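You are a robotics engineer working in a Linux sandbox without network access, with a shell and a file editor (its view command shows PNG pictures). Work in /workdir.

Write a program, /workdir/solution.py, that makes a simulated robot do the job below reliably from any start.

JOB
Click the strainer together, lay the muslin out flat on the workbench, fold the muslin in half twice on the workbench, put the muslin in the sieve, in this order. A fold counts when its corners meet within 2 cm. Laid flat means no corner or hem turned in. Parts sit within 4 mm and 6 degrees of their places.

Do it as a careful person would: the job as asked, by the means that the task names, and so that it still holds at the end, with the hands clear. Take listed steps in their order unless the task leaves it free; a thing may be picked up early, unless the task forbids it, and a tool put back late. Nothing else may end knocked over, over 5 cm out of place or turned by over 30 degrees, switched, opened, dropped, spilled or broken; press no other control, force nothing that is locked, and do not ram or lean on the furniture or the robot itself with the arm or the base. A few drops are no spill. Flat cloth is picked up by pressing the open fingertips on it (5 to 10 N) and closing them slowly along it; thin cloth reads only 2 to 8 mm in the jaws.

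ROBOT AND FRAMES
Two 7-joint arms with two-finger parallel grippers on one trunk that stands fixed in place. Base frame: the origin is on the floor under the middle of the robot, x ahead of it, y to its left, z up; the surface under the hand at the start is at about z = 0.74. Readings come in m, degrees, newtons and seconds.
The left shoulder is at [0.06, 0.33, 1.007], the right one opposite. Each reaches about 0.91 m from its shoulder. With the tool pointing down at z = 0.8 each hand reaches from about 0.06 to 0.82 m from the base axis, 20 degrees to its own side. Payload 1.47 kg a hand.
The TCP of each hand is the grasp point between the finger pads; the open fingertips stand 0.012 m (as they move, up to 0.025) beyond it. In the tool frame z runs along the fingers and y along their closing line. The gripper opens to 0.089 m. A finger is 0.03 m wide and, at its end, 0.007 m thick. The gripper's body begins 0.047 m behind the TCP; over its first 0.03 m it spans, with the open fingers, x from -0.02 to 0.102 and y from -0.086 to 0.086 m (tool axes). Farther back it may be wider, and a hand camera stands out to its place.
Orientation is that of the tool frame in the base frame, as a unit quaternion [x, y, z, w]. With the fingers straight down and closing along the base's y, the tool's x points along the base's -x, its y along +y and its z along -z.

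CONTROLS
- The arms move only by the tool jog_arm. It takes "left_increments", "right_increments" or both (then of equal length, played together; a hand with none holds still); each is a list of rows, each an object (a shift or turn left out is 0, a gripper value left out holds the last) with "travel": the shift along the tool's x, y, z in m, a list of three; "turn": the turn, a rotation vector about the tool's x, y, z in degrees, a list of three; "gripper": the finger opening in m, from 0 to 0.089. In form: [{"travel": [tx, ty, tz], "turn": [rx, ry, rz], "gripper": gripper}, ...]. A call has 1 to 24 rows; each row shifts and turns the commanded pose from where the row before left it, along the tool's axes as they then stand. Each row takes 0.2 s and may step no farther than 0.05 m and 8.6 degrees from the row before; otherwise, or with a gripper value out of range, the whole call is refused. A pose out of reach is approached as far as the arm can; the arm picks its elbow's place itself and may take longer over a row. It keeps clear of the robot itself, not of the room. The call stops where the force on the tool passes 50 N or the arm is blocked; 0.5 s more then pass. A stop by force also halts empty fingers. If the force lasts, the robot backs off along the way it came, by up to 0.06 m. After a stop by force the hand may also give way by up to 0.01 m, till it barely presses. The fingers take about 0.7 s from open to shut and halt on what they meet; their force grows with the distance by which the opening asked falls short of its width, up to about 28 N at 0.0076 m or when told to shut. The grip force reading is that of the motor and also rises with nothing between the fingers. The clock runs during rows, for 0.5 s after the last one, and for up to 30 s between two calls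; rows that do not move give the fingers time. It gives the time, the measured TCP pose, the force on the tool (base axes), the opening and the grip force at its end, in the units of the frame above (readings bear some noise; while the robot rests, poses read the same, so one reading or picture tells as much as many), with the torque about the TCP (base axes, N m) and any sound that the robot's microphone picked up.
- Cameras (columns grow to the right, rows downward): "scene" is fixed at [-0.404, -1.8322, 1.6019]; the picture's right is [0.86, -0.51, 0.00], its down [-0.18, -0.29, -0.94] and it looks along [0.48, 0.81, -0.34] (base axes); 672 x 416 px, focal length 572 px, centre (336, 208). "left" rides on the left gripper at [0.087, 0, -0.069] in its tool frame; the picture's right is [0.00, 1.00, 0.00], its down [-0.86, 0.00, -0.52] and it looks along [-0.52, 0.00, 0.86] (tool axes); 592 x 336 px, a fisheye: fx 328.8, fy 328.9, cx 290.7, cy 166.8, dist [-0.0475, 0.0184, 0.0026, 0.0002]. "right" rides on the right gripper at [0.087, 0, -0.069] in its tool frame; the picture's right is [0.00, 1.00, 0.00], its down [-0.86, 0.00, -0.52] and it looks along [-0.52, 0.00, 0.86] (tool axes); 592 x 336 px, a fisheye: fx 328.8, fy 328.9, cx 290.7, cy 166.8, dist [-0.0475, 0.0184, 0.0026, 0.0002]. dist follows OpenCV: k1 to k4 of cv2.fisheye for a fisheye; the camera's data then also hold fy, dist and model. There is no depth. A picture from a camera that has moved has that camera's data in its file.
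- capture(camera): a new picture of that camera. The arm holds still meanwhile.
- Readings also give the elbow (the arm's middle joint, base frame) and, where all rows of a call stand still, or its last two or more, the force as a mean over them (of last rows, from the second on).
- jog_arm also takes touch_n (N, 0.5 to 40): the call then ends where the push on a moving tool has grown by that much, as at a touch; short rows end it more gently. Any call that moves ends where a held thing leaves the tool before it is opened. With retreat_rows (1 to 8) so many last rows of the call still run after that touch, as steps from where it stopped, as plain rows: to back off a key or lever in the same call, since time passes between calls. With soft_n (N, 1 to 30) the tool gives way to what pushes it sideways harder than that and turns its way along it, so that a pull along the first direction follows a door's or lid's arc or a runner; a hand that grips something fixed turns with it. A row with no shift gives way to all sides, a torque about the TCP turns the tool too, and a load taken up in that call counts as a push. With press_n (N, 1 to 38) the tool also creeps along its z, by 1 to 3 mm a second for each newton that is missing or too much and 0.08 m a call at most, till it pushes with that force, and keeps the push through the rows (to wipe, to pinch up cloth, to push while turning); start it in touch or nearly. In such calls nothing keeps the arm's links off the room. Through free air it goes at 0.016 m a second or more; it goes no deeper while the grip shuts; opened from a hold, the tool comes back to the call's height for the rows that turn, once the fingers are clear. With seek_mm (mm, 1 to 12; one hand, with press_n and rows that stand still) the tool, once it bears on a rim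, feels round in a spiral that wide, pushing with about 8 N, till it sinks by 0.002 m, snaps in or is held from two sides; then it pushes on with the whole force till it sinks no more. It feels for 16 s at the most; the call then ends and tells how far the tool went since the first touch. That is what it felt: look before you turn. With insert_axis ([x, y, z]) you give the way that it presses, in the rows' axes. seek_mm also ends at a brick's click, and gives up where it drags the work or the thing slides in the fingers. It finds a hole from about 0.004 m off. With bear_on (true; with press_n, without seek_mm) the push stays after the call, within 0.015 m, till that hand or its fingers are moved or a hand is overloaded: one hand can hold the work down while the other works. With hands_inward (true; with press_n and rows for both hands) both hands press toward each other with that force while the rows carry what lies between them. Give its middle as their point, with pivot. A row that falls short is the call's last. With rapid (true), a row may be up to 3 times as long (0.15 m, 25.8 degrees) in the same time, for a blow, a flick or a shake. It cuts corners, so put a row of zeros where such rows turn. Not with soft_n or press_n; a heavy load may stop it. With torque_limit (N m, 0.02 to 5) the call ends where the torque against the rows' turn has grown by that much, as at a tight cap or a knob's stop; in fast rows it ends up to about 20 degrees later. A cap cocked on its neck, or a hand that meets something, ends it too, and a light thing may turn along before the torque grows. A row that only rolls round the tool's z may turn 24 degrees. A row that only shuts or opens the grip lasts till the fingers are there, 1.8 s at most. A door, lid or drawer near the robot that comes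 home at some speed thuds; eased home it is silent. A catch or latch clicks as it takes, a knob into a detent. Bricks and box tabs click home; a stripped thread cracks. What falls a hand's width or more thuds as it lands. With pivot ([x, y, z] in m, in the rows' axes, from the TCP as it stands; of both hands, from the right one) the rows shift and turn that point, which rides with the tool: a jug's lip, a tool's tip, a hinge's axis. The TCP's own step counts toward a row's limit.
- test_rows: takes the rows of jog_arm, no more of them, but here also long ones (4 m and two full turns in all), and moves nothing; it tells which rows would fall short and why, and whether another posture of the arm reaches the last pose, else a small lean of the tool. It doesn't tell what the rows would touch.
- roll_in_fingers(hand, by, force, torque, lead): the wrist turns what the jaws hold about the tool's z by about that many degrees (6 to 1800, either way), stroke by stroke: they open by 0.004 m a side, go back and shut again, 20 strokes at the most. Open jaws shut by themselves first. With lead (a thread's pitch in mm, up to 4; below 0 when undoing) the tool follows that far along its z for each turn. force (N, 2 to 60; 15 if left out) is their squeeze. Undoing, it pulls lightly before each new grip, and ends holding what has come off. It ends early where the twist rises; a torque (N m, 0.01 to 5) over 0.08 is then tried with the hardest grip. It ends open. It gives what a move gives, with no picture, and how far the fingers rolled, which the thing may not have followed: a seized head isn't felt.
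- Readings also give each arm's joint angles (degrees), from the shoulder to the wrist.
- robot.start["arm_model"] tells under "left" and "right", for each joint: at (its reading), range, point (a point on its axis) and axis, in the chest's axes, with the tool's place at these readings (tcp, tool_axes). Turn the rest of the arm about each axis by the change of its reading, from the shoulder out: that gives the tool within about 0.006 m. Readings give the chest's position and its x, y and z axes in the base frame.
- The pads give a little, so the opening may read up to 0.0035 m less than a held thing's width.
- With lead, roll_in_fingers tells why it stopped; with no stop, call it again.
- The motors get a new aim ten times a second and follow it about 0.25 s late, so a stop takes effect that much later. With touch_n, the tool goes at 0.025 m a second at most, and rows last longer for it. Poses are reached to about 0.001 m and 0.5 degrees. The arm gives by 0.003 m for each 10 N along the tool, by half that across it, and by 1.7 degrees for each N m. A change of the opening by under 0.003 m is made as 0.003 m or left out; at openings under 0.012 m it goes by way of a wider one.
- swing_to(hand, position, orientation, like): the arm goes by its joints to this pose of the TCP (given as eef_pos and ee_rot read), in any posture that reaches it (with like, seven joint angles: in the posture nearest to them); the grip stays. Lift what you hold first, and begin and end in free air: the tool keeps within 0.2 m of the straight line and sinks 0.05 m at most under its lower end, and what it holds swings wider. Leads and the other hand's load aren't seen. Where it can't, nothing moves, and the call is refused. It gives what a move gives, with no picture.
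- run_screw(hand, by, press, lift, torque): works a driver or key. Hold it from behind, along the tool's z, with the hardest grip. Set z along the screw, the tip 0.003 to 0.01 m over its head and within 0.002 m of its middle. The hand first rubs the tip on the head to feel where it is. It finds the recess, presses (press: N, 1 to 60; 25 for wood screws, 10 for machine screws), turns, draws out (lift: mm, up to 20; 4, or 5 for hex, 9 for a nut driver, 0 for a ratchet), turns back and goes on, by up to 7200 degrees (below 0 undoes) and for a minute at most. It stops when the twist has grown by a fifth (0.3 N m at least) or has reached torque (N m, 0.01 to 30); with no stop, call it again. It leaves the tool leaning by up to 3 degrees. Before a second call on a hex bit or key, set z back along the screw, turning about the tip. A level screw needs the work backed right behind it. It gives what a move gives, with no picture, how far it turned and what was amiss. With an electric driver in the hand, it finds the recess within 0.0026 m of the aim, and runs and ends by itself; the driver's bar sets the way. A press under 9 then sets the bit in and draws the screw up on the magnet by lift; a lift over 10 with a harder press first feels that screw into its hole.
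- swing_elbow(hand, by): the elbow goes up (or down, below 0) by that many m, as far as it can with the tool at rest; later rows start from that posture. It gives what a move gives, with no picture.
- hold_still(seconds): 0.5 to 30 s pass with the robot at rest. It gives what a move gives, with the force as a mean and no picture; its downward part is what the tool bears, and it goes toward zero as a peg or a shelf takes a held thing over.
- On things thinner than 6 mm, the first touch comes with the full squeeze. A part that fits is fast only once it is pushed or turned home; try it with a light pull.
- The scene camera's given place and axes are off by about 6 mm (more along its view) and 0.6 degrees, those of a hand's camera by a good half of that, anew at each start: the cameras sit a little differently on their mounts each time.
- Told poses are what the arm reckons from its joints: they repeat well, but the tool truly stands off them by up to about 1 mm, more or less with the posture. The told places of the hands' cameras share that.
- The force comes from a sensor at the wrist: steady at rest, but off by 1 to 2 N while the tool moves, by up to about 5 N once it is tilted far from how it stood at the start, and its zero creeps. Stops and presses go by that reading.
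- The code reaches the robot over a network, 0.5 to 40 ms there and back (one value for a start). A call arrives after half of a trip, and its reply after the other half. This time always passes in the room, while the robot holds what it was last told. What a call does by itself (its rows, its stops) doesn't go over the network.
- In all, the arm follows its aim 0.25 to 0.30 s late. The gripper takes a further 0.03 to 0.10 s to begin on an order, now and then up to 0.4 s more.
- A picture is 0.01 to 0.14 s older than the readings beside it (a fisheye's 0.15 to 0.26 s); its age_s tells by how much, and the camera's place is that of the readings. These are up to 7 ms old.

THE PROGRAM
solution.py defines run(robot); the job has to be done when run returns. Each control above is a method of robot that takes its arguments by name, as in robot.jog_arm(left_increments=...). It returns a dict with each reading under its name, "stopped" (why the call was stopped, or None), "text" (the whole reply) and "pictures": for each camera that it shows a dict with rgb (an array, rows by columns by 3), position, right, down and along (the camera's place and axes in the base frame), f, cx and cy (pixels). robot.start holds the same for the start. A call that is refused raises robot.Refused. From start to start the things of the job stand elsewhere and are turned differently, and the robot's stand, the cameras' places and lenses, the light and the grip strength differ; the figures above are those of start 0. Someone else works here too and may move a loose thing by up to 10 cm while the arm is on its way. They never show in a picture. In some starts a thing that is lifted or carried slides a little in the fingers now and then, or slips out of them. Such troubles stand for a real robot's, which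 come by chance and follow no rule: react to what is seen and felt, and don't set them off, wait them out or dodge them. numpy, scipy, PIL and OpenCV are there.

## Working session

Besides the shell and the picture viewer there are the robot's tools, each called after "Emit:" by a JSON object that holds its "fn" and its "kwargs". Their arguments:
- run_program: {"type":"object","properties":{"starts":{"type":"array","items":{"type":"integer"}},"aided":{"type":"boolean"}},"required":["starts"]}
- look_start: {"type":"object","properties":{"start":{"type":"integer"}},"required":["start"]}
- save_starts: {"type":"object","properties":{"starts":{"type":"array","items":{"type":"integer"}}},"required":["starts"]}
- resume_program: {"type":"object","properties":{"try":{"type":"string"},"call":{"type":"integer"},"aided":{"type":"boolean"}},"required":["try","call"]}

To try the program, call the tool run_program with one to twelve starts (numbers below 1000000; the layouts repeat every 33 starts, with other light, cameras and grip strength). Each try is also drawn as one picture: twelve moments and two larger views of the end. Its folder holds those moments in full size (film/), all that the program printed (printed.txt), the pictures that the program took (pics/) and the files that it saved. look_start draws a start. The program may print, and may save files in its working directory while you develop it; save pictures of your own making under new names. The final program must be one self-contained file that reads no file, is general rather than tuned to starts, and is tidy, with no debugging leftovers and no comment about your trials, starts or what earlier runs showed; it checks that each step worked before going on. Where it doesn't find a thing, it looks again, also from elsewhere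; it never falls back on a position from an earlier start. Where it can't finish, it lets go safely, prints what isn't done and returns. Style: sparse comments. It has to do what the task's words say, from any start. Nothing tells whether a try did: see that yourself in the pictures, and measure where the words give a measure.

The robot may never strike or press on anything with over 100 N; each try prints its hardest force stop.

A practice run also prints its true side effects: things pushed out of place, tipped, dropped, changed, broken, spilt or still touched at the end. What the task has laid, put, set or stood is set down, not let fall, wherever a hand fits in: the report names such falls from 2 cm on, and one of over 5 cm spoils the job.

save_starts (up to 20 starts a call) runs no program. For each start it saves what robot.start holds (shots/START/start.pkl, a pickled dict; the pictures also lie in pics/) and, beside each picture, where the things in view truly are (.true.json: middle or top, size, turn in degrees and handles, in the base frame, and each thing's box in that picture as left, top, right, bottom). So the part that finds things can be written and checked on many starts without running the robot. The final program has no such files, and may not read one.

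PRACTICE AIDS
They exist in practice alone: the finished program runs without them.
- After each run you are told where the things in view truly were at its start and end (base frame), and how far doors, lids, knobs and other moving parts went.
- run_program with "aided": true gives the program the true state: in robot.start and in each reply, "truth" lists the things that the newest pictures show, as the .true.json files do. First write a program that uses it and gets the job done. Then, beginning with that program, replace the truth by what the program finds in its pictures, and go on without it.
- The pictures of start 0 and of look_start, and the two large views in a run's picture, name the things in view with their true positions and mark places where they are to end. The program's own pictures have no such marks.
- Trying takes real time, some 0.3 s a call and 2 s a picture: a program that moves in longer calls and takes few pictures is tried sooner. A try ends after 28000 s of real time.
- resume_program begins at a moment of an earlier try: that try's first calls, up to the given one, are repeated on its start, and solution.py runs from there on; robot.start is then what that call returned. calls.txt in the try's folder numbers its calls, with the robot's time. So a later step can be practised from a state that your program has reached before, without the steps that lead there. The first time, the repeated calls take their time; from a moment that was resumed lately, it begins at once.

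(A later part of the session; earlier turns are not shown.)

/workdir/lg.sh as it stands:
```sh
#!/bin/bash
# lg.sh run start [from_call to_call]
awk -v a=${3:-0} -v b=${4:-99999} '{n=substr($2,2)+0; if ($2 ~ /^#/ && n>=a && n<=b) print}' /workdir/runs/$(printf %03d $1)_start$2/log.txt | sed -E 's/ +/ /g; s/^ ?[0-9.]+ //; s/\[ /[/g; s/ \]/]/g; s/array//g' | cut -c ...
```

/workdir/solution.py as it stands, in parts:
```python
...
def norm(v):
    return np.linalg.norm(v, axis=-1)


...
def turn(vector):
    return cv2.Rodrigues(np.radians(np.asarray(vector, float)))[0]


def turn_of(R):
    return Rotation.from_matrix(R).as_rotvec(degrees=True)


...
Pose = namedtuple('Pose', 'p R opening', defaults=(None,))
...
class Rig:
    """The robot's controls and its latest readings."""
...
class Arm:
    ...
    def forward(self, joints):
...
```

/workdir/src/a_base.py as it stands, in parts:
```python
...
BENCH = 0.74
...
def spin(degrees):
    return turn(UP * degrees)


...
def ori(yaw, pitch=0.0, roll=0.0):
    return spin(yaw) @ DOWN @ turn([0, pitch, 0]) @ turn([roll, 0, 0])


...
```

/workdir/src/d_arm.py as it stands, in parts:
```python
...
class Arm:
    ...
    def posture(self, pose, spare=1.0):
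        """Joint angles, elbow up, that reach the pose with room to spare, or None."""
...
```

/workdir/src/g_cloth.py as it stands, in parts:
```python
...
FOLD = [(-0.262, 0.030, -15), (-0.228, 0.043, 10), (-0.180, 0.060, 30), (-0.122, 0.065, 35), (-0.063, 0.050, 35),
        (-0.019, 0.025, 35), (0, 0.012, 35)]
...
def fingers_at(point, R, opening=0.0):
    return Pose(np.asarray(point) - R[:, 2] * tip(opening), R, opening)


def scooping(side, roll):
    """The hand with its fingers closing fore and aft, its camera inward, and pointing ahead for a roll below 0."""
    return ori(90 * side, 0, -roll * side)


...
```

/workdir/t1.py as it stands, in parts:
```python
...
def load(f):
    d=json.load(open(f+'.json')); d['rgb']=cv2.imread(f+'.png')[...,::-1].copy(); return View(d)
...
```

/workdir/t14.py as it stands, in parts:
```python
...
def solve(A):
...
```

```bash
cd /workdir; W=210 ./lg.sh 52 12 84 120 | grep -v ' \. [lr] ' | grep -v 'corners\|STATE\|line up'; cat > t21.py <<'EOF'
import pickle,sys
from solution import *
import solution as S
S.log=lambda *a:None; S.snap=lambda *a:None
class R:
    start=pickle.load(open('shots/9/start.pkl','rb'))
rig=Rig(R)
def track(arm,q,path,w=np.ones(7),lam=1e-4):
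    q=np.array(q,float); out=[]
    for pose in path:
        for _ in range(12):
            p,Rm,piv,ax=arm.forward(q)
            e=np.r_[pose.p-p,0.2*np.radians(turn_of(pose.R@Rm.T))]
            if norm(e)<2e-4: break
            J=np.c_[np.cross(ax,p-piv),0.2*ax].T*w
            d=np.degrees(w*(J.T@np.linalg.solve(J@J.T+lam*np.eye(6),e)))
            q=q+d*min(1,4/np.abs(d).max())
        out.append(q)
    return np.array(out)
def line(arm,q0,q1,n=20):
    a,b=[Pose(*arm.forward(np.array(q,float))[:2]) for q in (q0,q1)]
    v=turn_of(b.R@a.R.T)
    return [Pose(a.p+(b.p-a.p)*t,turn(v*t)@a.R) for t in np.linspace(0,1,n)]
if __name__=='__main__':
    for arm,q0,q1 in [(rig.right,[32,-13,9,157,3,36,-51],[18,-35,21,165,-21,23,-34]),(rig.right,[51,-14,-11,158,-5,35,-46],[33,-33,5,163,-38,28,-22]),
      (rig.right,[33,-33,5,163,-38,28,-22],[-18,7,60,162,-114,30,61]),(rig.right,[18,-35,21,165,-21,23,-34],[29,4,13,162,-115,24,64]),(rig.right,[-12,-20,62,169,-95,8,56],[-24,-55,70,162,-114,-30,81]),
      (rig.right,[40,-29,12,177,-63,22,19],[56,2,-31,121,1,58,-66]),(rig.left,[67,-29,-55,115,17,73,-80],[108,-18,-99,95,23,77,-86]),(rig.left,[96,50,-73,129,64,55,-19],[137,43,-90,158,67,47,-11]),(rig.left,[52,-5,-30,126,2,69,21],[67,-29,-55,115,17,73,-80])]:
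        _print=S._print; _print(q1, track(arm,q0,line(arm,q0,q1))[-1].round())
EOF
python3 t21.py
```

```text
#95 CLOTH snap [[577, 53, 741], [597, -132, 741], [274, -161, 761], [275, 159, 760]] top 0.766 open 0.75 sides [186 325 320 321]
#99 taut True 0.14425
#100 CLOTH snap [[546, 149, 773], [526, -147, 770], [532, -170, 1103], [532, 169, 1103]] top 1.109 open 0.06 sides [297 334 339 331]
#108 CLOTH look [0.488 0.051] [0.438 0.408] yaw -90.0 area 1.101 [100. 10. 0. 120.] [[558, 156, 775], [576, -144, 741], [265, -169, 710], [264, 161, 691]] top 0.775 open 0.89 sides [302 314 331 306]
#119 CLOTH look [0.497 0.056] [0.425 0.406] yaw -87.9 area 1.220 [92. 11. 2. 81.] [[621, 140, 777], [629, -148, 741], [302, -162, 741], [293, 165, 741]] top 0.777 open 0.95 sides [290 327 327 331]
#119 over 0.016
#119 hem [0.292 0.166 0.74] [0.304 -0.164 0.74] 2.0825652797308862 0.11233016215070234
[18, -35, 21, 165, -21, 23, -34] [ 18. -35.  21. 165. -21.  23. -34.]
[33, -33, 5, 163, -38, 28, -22] [ 33. -33.   5. 163. -38.  28. -22.]
[-18, 7, 60, 162, -114, 30, 61] [   4.    5.   39.  162. -114.   27.   63.]
[29, 4, 13, 162, -115, 24, 64] [-49. -41. 105. 174. -27. -24.   3.]
[-24, -55, 70, 162, -114, -30, 81] [ 29. -32.  25. 179. -51.  16.  11.]
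[56, 2, -31, 121, 1, 58, -66] [ 57.   2. -32. 121.   1.  58. -66.]
[108, -18, -99, 95, 23, 77, -86] [108. -19. -98.  95.  22.  77. -86.]
[137, 43, -90, 158, 67, 47, -11] [137.  45. -90. 158.  68.  49. -12.]
[67, -29, -55, 115, 17, 73, -80] [ 75. -36. -59. 115.   9.  71. -74.]
```

```bash
cd /workdir; cat > t22.py <<'EOF'
from t21 import *
P=S._print
def dense(poses,step=0.02):
    out=[poses[0]]
    for b in poses[1:]:
        a=out[-1]; v=turn_of(b.R@a.R.T); n=1+int(max(norm(b.p-a.p)/step,norm(v)/8))
        out+=[Pose(a.p+(b.p-a.p)*t,turn(v*t)@a.R) for t in np.arange(1,n+1)/n]
    return out
def trial(arm,side,edge,y,roll=-33,lean=0,yaw=0,mode='hang',q0=None,v=0):
    def Rr(r,k=1): return spin(yaw*k*side)@scooping(side,r)@turn([0,lean*k,0])
    def h(x,z,o=0.085,r=roll):
        R=Rr(r); return fingers_at([edge+x,y,BENCH+z]-R[:,1]*side*o/2,R,o)
    def g(x,z,r,k=0): return fingers_at([edge+x,y,BENCH+z],Rr(r,k))
    q=arm.posture(arm.rest) if q0 is None else q0
    mid=Pose((arm.rest.p+h(0.06,0.15).p)/2,ori(135*side))
    segs=[[arm.rest,mid,h(0.06,0.15,r=roll*v)],[h(-0.012,0.06),h(-0.027,0),h(-0.016,-0.02),h(-0.002,-0.026)],[h(-0.002,0.009),h(0.001,0.009,0)]]
    if mode=='hang': segs+=[[g(0.05,0.04,-15),g(0.2,0.17,0),g(0.25,0.35,0)],[g(min(0.43,0.77-edge),0.335,-24),g(min(0.43,0.77-edge)-0.07,0.27,-24),g(0.08,0.04,0),g(-0.02,0.006,0),g(-0.02,0.07,0)]]
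    else: segs+=[[g(0.295+x,z,min(r,20 if edge<0.35 else 8)) for x,z,r in FOLD]]
    last=[];Q=[];ends=[]
    for s in segs:
        qs=track(arm,q,dense(last+s)); q=qs[-1]; last=[s[-1]]; Q.append(qs); ends.append(q.round().astype(int).tolist())
    Q=np.concatenate(Q)
    return 'j4 %3.0f j6 %3.0f |j1| %3.0f |j3| %3.0f |j5| %3.0f'%(Q[:,3].max(),Q[:,5].min(),*np.abs(Q[:,[0,2,4]]).max(0)),ends[2]
if __name__=='__main__':
  for edge in 0.23,0.28,0.33,0.38:
    for y in -0.08,-0.138,-0.173,-0.198:
        P(edge,y,*trial(rig.right,-1,edge,y),'|',trial(rig.right,-1,edge,y,v=1)[0],'|',trial(rig.right,-1,edge,y,mode='fold')[0])
EOF
python3 t22.py
```

```text
0.23 -0.08 j4 172 j6  -4 |j1|  37 |j3| 100 |j5|  26 [-2, -30, 84, 172, -22, 8, 14] | j4 172 j6  -4 |j1|  37 |j3| 100 |j5|  27 | j4 172 j6  -4 |j1|  30 |j3| 100 |j5|  26
0.23 -0.138 j4 183 j6 -13 |j1|  42 |j3|  97 |j5|  15 [14, -34, 74, 183, -9, 4, 5] | j4 183 j6 -13 |j1|  45 |j3|  96 |j5|  19 | j4 183 j6 -13 |j1|  35 |j3|  97 |j5|  15
0.23 -0.173 j4 190 j6 -19 |j1|  43 |j3|  97 |j5|  14 [25, -36, 64, 190, -8, 5, 3] | j4 190 j6 -19 |j1|  45 |j3|  95 |j5|  18 | j4 190 j6 -19 |j1|  43 |j3|  97 |j5|  14
0.23 -0.198 j4 196 j6 -25 |j1|  52 |j3|  98 |j5|  15 [37, -41, 51, 195, -11, 8, 3] | j4 196 j6 -26 |j1|  52 |j3|  97 |j5|  19 | j4 196 j6 -25 |j1|  52 |j3|  98 |j5|  15
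0.28 -0.08 j4 167 j6 -11 |j1|  44 |j3| 101 |j5|  48 [-22, -29, 86, 167, -45, 1, 23] | j4 168 j6 -10 |j1|  44 |j3| 102 |j5|  43 | j4 167 j6 -11 |j1|  44 |j3| 101 |j5|  48
0.28 -0.138 j4 180 j6 -21 |j1|  44 |j3| 102 |j5|  25 [-14, -34, 82, 180, -20, -8, 0] | j4 179 j6 -21 |j1|  44 |j3| 101 |j5|  29 | j4 180 j6 -21 |j1|  44 |j3| 102 |j5|  24
0.28 -0.173 j4 186 j6 -28 |j1|  49 |j3| 104 |j5|  21 [-13, -34, 79, 186, -15, -12, -7] | j4 185 j6 -28 |j1|  48 |j3| 102 |j5|  27 | j4 186 j6 -28 |j1|  49 |j3| 104 |j5|  20
0.28 -0.198 j4 190 j6 -34 |j1|  55 |j3| 106 |j5|  21 [-14, -34, 77, 190, -13, -17, -11] | j4 189 j6 -35 |j1|  55 |j3| 105 |j5|  28 | j4 190 j6 -34 |j1|  55 |j3| 106 |j5|  21
0.33 -0.08 j4 159 j6  16 |j1|  24 |j3|  49 |j5| 104 [5, 3, 45, 156, -94, 27, 48] | j4 160 j6  15 |j1|  33 |j3|  78 |j5| 105 | j4 159 j6  16 |j1|  24 |j3|  45 |j5| 104
0.33 -0.138 j4 173 j6 -26 |j1|  60 |j3| 104 |j5|  45 [-39, -37, 89, 173, -36, -16, 3] | j4 173 j6 -26 |j1|  60 |j3| 104 |j5|  46 | j4 173 j6 -26 |j1|  60 |j3| 104 |j5|  43
0.33 -0.173 j4 179 j6 -31 |j1|  66 |j3| 107 |j5|  32 [-41, -35, 90, 179, -22, -22, -13] | j4 179 j6 -32 |j1|  66 |j3| 106 |j5|  38 | j4 179 j6 -31 |j1|  66 |j3| 107 |j5|  32
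0.33 -0.198 j4 183 j6 -36 |j1|  73 |j3| 110 |j5|  27 [-46, -33, 92, 183, -15, -27, -22] | j4 182 j6 -36 |j1|  72 |j3| 109 |j5|  34 | j4 183 j6 -36 |j1|  73 |j3| 110 |j5|  28
0.38 -0.08 j4 151 j6  17 |j1|  57 |j3|  28 |j5| 105 [21, 8, 21, 150, -98, 24, 44] | j4 151 j6  18 |j1|  65 |j3|  40 |j5| 106 | j4 151 j6  16 |j1|  23 |j3|  32 |j5| 105
0.38 -0.138 j4 158 j6  10 |j1|  20 |j3|  45 |j5| 117 [-3, 3, 36, 156, -111, 20, 49] | j4 159 j6   8 |j1|  29 |j3|  61 |j5| 117 | j4 158 j6  10 |j1|  20 |j3|  39 |j5| 117
0.38 -0.173 j4 169 j6 -36 |j1|  77 |j3| 105 |j5|  65 [-62, -44, 94, 169, -46, -30, 2] | j4 170 j6 -35 |j1|  78 |j3| 106 |j5|  61 | j4 169 j6 -36 |j1|  77 |j3| 105 |j5|  64
0.38 -0.198 j4 174 j6 -36 |j1|  84 |j3| 111 |j5|  44 [-66, -36, 97, 174, -29, -31, -19] | j4 174 j6 -37 |j1|  84 |j3| 110 |j5|  48 | j4 174 j6 -36 |j1|  84 |j3| 111 |j5|  45
```

```bash
cd /workdir; cat > t23.py <<'EOF'
from t22 import *
arm=rig.right
def swivel(arm,q,by):
    pose=Pose(*arm.forward(q)[:2]); prev=None
    for _ in range(int(abs(by))):
        p,Rm,piv,ax=arm.forward(q); J=np.c_[np.cross(ax,p-piv),0.2*ax].T
        n=np.linalg.svd(J)[2][-1]
        n*=np.sign(n@prev) if prev is not None else np.sign(n[0]*by)
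        prev=n; q=track(arm,q+n*1.5,[pose])[-1]
    return q
if __name__=='__main__':
  for by in 0,30,50,70,90:
    q0=swivel(arm,arm.posture(arm.rest),by); P('start',q0.round(),arm.forward(q0)[2][3].round(2))
    for edge in 0.23,0.28,0.38:
      for y in -0.08,-0.138,-0.173:
        P(' ',edge,y,*trial(arm,-1,edge,y,q0=q0),'|',trial(arm,-1,edge,y,mode='fold',q0=q0)[0])
EOF
python3 t23.py | tail -40
```

```text
start [ 33. -26. -26. 122. -11.  82.  11.] [-0.   -0.4   1.29]
  0.23 -0.08 j4 168 j6  20 |j1|  65 |j3|  26 |j5|  92 [46, -6, 25, 165, -76, 29, 51] | j4 168 j6  19 |j1|  64 |j3|  26 |j5|  92
  0.23 -0.138 j4 180 j6  13 |j1|  64 |j3|  43 |j5| 103 [23, -22, 43, 177, -72, 16, 45] | j4 180 j6  13 |j1|  63 |j3|  43 |j5| 103
  0.23 -0.173 j4 188 j6 -25 |j1|  62 |j3|  89 |j5|  69 [22, -33, 43, 186, -61, 8, 33] | j4 188 j6 -25 |j1|  68 |j3|  89 |j5|  69
  0.28 -0.08 j4 163 j6  18 |j1|  62 |j3|  26 |j5|  99 [48, -2, 10, 161, -86, 27, 50] | j4 163 j6  18 |j1|  62 |j3|  26 |j5|  99
  0.28 -0.138 j4 174 j6  13 |j1|  61 |j3|  29 |j5| 112 [30, -11, 20, 170, -96, 21, 52] | j4 174 j6  12 |j1|  61 |j3|  29 |j5| 112
  0.28 -0.173 j4 180 j6   8 |j1|  59 |j3|  32 |j5| 121 [19, -16, 24, 174, -105, 16, 55] | j4 180 j6   9 |j1|  59 |j3|  32 |j5| 121
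  0.38 -0.08 j4 151 j6  13 |j1|  59 |j3|  27 |j5| 105 [58, 8, -16, 150, -97, 20, 45] | j4 151 j6  13 |j1|  59 |j3|  27 |j5| 105
  0.38 -0.138 j4 157 j6  10 |j1|  56 |j3|  31 |j5| 120 [44, 3, -11, 156, -111, 18, 51] | j4 157 j6  10 |j1|  56 |j3|  31 |j5| 120
  0.38 -0.173 j4 161 j6   7 |j1|  55 |j3|  34 |j5| 130 [37, 0, -10, 158, -121, 16, 54] | j4 161 j6   7 |j1|  55 |j3|  34 |j5| 130
start [ 54. -33. -40. 122. -21.  85.  20.] [ 0.01 -0.45  1.27]
  0.23 -0.08 j4 166 j6  23 |j1| 100 |j3|  61 |j5|  91 [80, -5, -10, 165, -78, 33, 52] | j4 166 j6  24 |j1|  92 |j3|  49 |j5|  91
  0.23 -0.138 j4 178 j6  25 |j1|  97 |j3|  73 |j5| 103 [71, -16, -8, 176, -84, 31, 51] | j4 178 j6  24 |j1| 103 |j3|  73 |j5| 103
  0.23 -0.173 j4 185 j6  26 |j1|  97 |j3|  79 |j5| 111 [64, -25, -9, 182, -87, 30, 47] | j4 185 j6  25 |j1| 157 |j3| 133 |j5| 111
  0.28 -0.08 j4 162 j6  20 |j1|  98 |j3|  58 |j5|  98 [79, -2, -21, 161, -87, 29, 50] | j4 162 j6  20 |j1|  94 |j3|  55 |j5|  98
  0.28 -0.138 j4 172 j6  20 |j1| 175 |j3| 126 |j5| 112 [70, -11, -21, 170, -97, 28, 51] | j4 172 j6  20 |j1|  95 |j3|  64 |j5| 112
  0.28 -0.173 j4 178 j6  21 |j1| 172 |j3| 126 |j5| 121 [67, -17, -26, 176, -104, 29, 49] | j4 178 j6  21 |j1| 163 |j3| 135 |j5| 121
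  0.38 -0.08 j4 151 j6   6 |j1|  96 |j3|  61 |j5| 107 [92, 11, -50, 149, -96, 13, 47] | j4 151 j6   6 |j1|  96 |j3|  61 |j5| 107
  0.38 -0.138 j4 157 j6   8 |j1|  99 |j3|  72 |j5| 125 [77, 4, -44, 155, -112, 16, 52] | j4 157 j6   8 |j1|  99 |j3|  72 |j5| 125
  0.38 -0.173 j4 172 j6 -29 |j1| 152 |j3| 115 |j5|  40 [108, 20, -58, 172, 22, -25, -57] | j4 172 j6 -29 |j1| 152 |j3| 115 |j5|  40
start [ 73. -45. -49. 120. -32.  92.  32.] [ 0.05 -0.52  1.24]
  0.23 -0.08 j4 165 j6  25 |j1| 154 |j3| 106 |j5|  90 [116, -8, -46, 165, -80, 37, 53] | j4 165 j6  25 |j1| 164 |j3| 123 |j5|  90
  0.23 -0.138 j4 176 j6  32 |j1| 140 |j3|  96 |j5| 103 [108, -22, -46, 175, -90, 44, 52] | j4 176 j6  32 |j1| 152 |j3| 117 |j5| 103
  0.23 -0.173 j4 184 j6  39 |j1| 132 |j3|  91 |j5| 111 [98, -34, -47, 183, -95, 50, 47] | j4 184 j6  39 |j1| 147 |j3| 115 |j5| 111
  0.28 -0.08 j4 162 j6  14 |j1| 166 |j3| 112 |j5|  97 [121, -4, -62, 161, -88, 31, 50] | j4 162 j6  14 |j1| 170 |j3| 125 |j5|  97
  0.28 -0.138 j4 171 j6 -119 |j1| 156 |j3| 108 |j5| 128 [156, 33, -104, 167, -98, -5, 64] | j4 171 j6 -105 |j1| 156 |j3| 106 |j5| 126
  0.28 -0.173 j4 178 j6  44 |j1| 145 |j3|  99 |j5| 118 [100, -34, -65, 177, -107, 49, 41] | j4 178 j6  44 |j1| 154 |j3| 117 |j5| 118
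  0.38 -0.08 j4 151 j6  36 |j1| 266 |j3| 146 |j5| 109 [149, -23, -106, 151, -102, 42, 40] | j4 151 j6  37 |j1| 177 |j3| 123 |j5| 109
  0.38 -0.138 j4 159 j6  37 |j1| 170 |j3| 113 |j5| 117 [125, -28, -94, 159, -110, 43, 37] | j4 159 j6  38 |j1| 167 |j3| 120 |j5| 117
  0.38 -0.173 j4 163 j6  42 |j1| 163 |j3| 108 |j5| 122 [112, -36, -90, 163, -116, 47, 31] | j4 163 j6  42 |j1| 161 |j3| 118 |j5| 122
start [ 89. -60. -52. 118. -44. 103.  44.] [ 0.1  -0.57  1.18]
  0.23 -0.08 j4 165 j6  60 |j1| 154 |j3|  95 |j5| 102 [152, -38, -83, 164, -93, 67, 55] | j4 165 j6  63 |j1| 157 |j3| 105 |j5| 102
  0.23 -0.138 j4 176 j6  65 |j1| 141 |j3|  88 |j5| 111 [132, -49, -75, 176, -99, 73, 50] | j4 176 j6  69 |j1| 147 |j3| 102 |j5| 111
  0.23 -0.173 j4 184 j6  69 |j1| 135 |j3|  88 |j5| 118 [116, -58, -74, 184, -105, 77, 42] | j4 184 j6  72 |j1| 142 |j3| 100 |j5| 118
  0.28 -0.08 j4 162 j6  63 |j1| 163 |j3|  97 |j5| 110 [146, -48, -88, 162, -102, 73, 47] | j4 162 j6  67 |j1| 164 |j3| 105 |j5| 110
  0.28 -0.138 j4 173 j6  68 |j1| 152 |j3|  94 |j5| 118 [126, -57, -84, 173, -109, 77, 39] | j4 173 j6  72 |j1| 155 |j3| 102 |j5| 118
  0.28 -0.173 j4 180 j6  72 |j1| 146 |j3|  95 |j5| 125 [110, -64, -84, 180, -116, 78, 30] | j4 180 j6  75 |j1| 149 |j3| 100 |j5| 125
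  0.38 -0.08 j4 153 j6  70 |j1| 278 |j3| 130 |j5| 117 [138, -58, -95, 153, -112, 74, 31] | j4 153 j6  70 |j1| 174 |j3| 105 |j5| 117
  0.38 -0.138 j4 162 j6  70 |j1| 169 |j3| 100 |j5| 123 [121, -65, -93, 162, -118, 75, 23] | j4 162 j6  72 |j1| 163 |j3| 102 |j5| 123
  0.38 -0.173 j4 167 j6  73 |j1| 162 |j3| 100 |j5| 127 [109, -70, -93, 167, -123, 75, 16] | j4 167 j6  73 |j1| 158 |j3| 100 |j5| 127
```

```bash
cd /workdir; cat > t24.py <<'EOF'
from t23 import *
def trial2(edge,y,zs,lean=0,yaw=0,roll=-33,by=0):
    side=-1
    def Rr(r,k=1): return spin(yaw*k)@scooping(side,r)@turn([0,lean*k,0])
    def h(x,z,o=0.085,r=roll):
        R=Rr(r); return fingers_at([edge+x,y,BENCH+z]-R[:,1]*side*o/2,R,o)
    def g(x,z,r,k=0): return fingers_at([edge+x,y,BENCH+z],Rr(r,k))
    q0=arm.posture(h(-0.012,zs),0)
    if q0 is None: return 'none'
    if by: q0=swivel(arm,q0,by)
    A=track(arm,q0,dense([h(-0.012,zs),h(-0.027,0),h(-0.016,-0.02),h(-0.002,-0.026),h(-0.002,0.009),h(0.001,0.009,0)]))
    far=min(0.43,0.77-edge)
    B=track(arm,A[-1],dense([h(0.001,0.009,0),g(0.05,0.04,-15),g(0.2,0.17,0),g(0.25,0.35,0),g(far,0.335,-24),g(far-0.07,0.27,-24),g(0.08,0.04,0),g(-0.02,0.006,0),g(-0.02,0.07,0)]))
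    C=track(arm,A[-1],dense([h(0.001,0.009,0)]+[g(0.295+x,z,min(r,20 if edge<0.35 else 8)) for x,z,r in FOLD]))
    f=lambda Q:'j4 %3.0f j6 %3.0f 1,3,5: %3.0f %3.0f %3.0f'%(Q[:,3].max(),Q[:,5].min(),*np.abs(Q[:,[0,2,4]]).max(0))
    return ' | '.join([str(q0.round().astype(int).tolist()),f(A),f(B),f(C)])
if __name__=='__main__':
 for zs in 0.06,0.14:
  for edge in 0.23,0.28,0.33,0.38:
    for y in -0.08,-0.138,-0.173,-0.198:
        lean=-np.degrees(max(0,abs(y)-0.13)/0.27)
        P(zs,edge,y,'%.0f'%lean,trial2(edge,y,zs,lean))
EOF
python3 t24.py
```

```text
0.06 0.23 -0.08 -0 [66, -22, 0, 167, -60, 35, 27] | j4 167 j6  29 1,3,5:  66   6  91 | j4 165 j6  22 1,3,5:  81  40  77 | j4 165 j6  22 1,3,5:  73  34  77
0.06 0.23 -0.138 -2 [61, -36, 0, 177, -55, 37, 17] | j4 177 j6  26 1,3,5:  61  11  98 | j4 175 j6  21 1,3,5:  77  49  77 | j4 175 j6  20 1,3,5:  80  50  77
0.06 0.23 -0.173 -9 [64, -38, 0, 178, -50, 46, 14] | j4 178 j6  32 1,3,5:  64   9  87 | j4 179 j6  25 1,3,5:  76  57  66 | j4 179 j6  24 1,3,5:  86  63  66
0.06 0.23 -0.198 -14 [64, -39, 0, 178, -48, 52, 13] | j4 179 j6  35 1,3,5:  64   8  81 | j4 181 j6  28 1,3,5:  78  63  61 | j4 182 j6  27 1,3,5:  91  71  61
0.06 0.28 -0.08 -0 [55, -16, 0, 163, -66, 29, 23] | j4 163 j6  25 1,3,5:  55   4  99 | j4 161 j6  18 1,3,5:  65  26  86 | j4 161 j6  18 1,3,5:  56  18  86
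0.06 0.28 -0.138 -2 [47, -27, 0, 172, -65, 27, 15] | j4 172 j6  23 1,3,5:  47   8 107 | j4 170 j6  16 1,3,5:  66  38  92 | j4 170 j6  15 1,3,5:  62  33  92
0.06 0.28 -0.173 -9 [49, -30, 0, 173, -60, 36, 11] | j4 173 j6  29 1,3,5:  49   8  96 | j4 172 j6  18 1,3,5:  69  48  80 | j4 172 j6  17 1,3,5:  68  44  80
0.06 0.28 -0.198 -14 [49, -30, 0, 174, -57, 42, 10] | j4 174 j6  33 1,3,5:  49   7  90 | j4 174 j6  19 1,3,5:  71  55  74 | j4 175 j6  18 1,3,5:  72  52  74
0.06 0.33 -0.08 -0 [46, -10, 0, 158, -72, 24, 21] | j4 158 j6  22 1,3,5:  47   3 103 | j4 156 j6  16 1,3,5:  47  11  93 | j4 156 j6  16 1,3,5:  47   3  93
0.06 0.33 -0.138 -2 [37, -18, 0, 165, -74, 21, 16] | j4 165 j6  20 1,3,5:  37   4 112 | j4 163 j6  13 1,3,5:  50  22 101 | j4 163 j6  12 1,3,5:  44  15 101
0.06 0.33 -0.173 -9 [38, -20, 0, 167, -68, 29, 11] | j4 167 j6  26 1,3,5:  38   5 101 | j4 166 j6  14 1,3,5:  54  31  90 | j4 166 j6  13 1,3,5:  49  26  90
0.06 0.33 -0.198 -14 [38, -21, 0, 167, -66, 35, 9] | j4 167 j6  30 1,3,5:  38   4  96 | j4 167 j6  14 1,3,5:  57  39  84 | j4 167 j6  12 1,3,5:  54  34  84
0.06 0.38 -0.08 -0 [39, -3, 0, 151, -75, 21, 18] | j4 151 j6  19 1,3,5:  41   1 105 | j4 150 j6  15 1,3,5:  45   9  97 | j4 150 j6  14 1,3,5:  41  13  97
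0.06 0.38 -0.138 -2 [30, -9, 0, 157, -80, 18, 15] | j4 157 j6  17 1,3,5:  32   2 114 | j4 156 j6  11 1,3,5:  32   5 106 | j4 156 j6  11 1,3,5:  32   4 106
0.06 0.38 -0.173 -9 [31, -11, 0, 159, -74, 25, 10] | j4 159 j6  24 1,3,5:  31   3 104 | j4 158 j6  12 1,3,5:  32  10  95 | j4 158 j6  12 1,3,5:  31   6  95
0.06 0.38 -0.198 -14 [31, -12, 0, 160, -72, 31, 9] | j4 160 j6  28 1,3,5:  31   3  98 | j4 159 j6  12 1,3,5:  34  16  90 | j4 160 j6  10 1,3,5:  31  12  90
0.14 0.23 -0.08 -0 [71, -37, 0, 164, -43, 50, 8] | j4 168 j6  28 1,3,5:  71   9  92 | j4 165 j6  22 1,3,5:  78  36  77 | j4 166 j6  21 1,3,5:  70  31  77
0.14 0.23 -0.138 -2 [68, -53, 0, 173, -39, 55, 0] | j4 178 j6  25 1,3,5:  68  17  98 | j4 175 j6  20 1,3,5:  73  44  76 | j4 176 j6  19 1,3,5:  75  46  76
0.14 0.23 -0.173 -9 [69, -54, 0, 172, -38, 65, 0] | j4 179 j6  31 1,3,5:  69  11  87 | j4 179 j6  25 1,3,5:  74  55  65 | j4 180 j6  24 1,3,5:  84  61  65
0.14 0.23 -0.198 -14 [70, -55, 0, 172, -38, 71, 0] | j4 179 j6  35 1,3,5:  70   9  81 | j4 181 j6  28 1,3,5:  78  62  61 | j4 183 j6  27 1,3,5:  90  70  61
0.14 0.28 -0.08 -0 [59, -32, 0, 162, -45, 41, 2] | j4 164 j6  25 1,3,5:  59   9  99 | j4 161 j6  18 1,3,5:  60  21  86 | j4 161 j6  18 1,3,5:  51  14  86
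0.14 0.28 -0.138 -2 [54, -45, 0, 170, -42, 43, -8] | j4 174 j6  21 1,3,5:  54  18 107 | j4 170 j6  14 1,3,5:  59  29  91 | j4 170 j6  14 1,3,5:  54  25  91
0.14 0.28 -0.173 -9 [55, -47, 0, 170, -42, 53, -8] | j4 175 j6  28 1,3,5:  55  13  96 | j4 172 j6  17 1,3,5:  65  43  79 | j4 173 j6  16 1,3,5:  64  40  79
0.14 0.28 -0.198 -14 [55, -47, 0, 170, -42, 58, -8] | j4 175 j6  33 1,3,5:  55  10  90 | j4 174 j6  19 1,3,5:  68  51  74 | j4 175 j6  17 1,3,5:  70  50  74
0.14 0.33 -0.08 -0 [50, -25, 0, 158, -48, 34, -3] | j4 159 j6  22 1,3,5:  50   7 103 | j4 156 j6  16 1,3,5:  42   7  93 | j4 156 j6  16 1,3,5:  42   7  93
0.14 0.33 -0.138 -2 [43, -35, 0, 165, -45, 34, -12] | j4 168 j6  18 1,3,5:  43  15 112 | j4 163 j6  12 1,3,5:  39  15 101 | j4 163 j6  12 1,3,5:  34  15 101
0.14 0.33 -0.173 -9 [43, -37, 0, 165, -46, 42, -12] | j4 168 j6  25 1,3,5:  43  11 102 | j4 166 j6  13 1,3,5:  48  25  90 | j4 166 j6  12 1,3,5:  44  21  90
0.14 0.33 -0.198 -14 [43, -37, 0, 165, -47, 48, -11] | j4 169 j6  30 1,3,5:  43   8  96 | j4 167 j6  14 1,3,5:  53  34  84 | j4 167 j6  12 1,3,5:  50  30  84
0.14 0.38 -0.08 -0 [42, -17, 0, 152, -49, 29, -7] | j4 153 j6  20 1,3,5:  42   5 105 | j4 150 j6  15 1,3,5:  47  12  98 | j4 150 j6  15 1,3,5:  37  16  98
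0.14 0.38 -0.138 -2 [34, -25, 0, 159, -48, 27, -15] | j4 160 j6  17 1,3,5:  34  11 114 | j4 156 j6  12 1,3,5:  23  14 106 | j4 156 j6  11 1,3,5:  23  12 106
0.14 0.38 -0.173 -9 [35, -27, 0, 159, -49, 35, -14] | j4 161 j6  24 1,3,5:  35   7 104 | j4 158 j6  12 1,3,5:  26   7  95 | j4 158 j6  12 1,3,5:  26   7  95
0.14 0.38 -0.198 -14 [35, -27, 0, 159, -51, 41, -13] | j4 161 j6  28 1,3,5:  35   6  98 | j4 159 j6  12 1,3,5:  31  13  90 | j4 160 j6  10 1,3,5:  28   9  90
```

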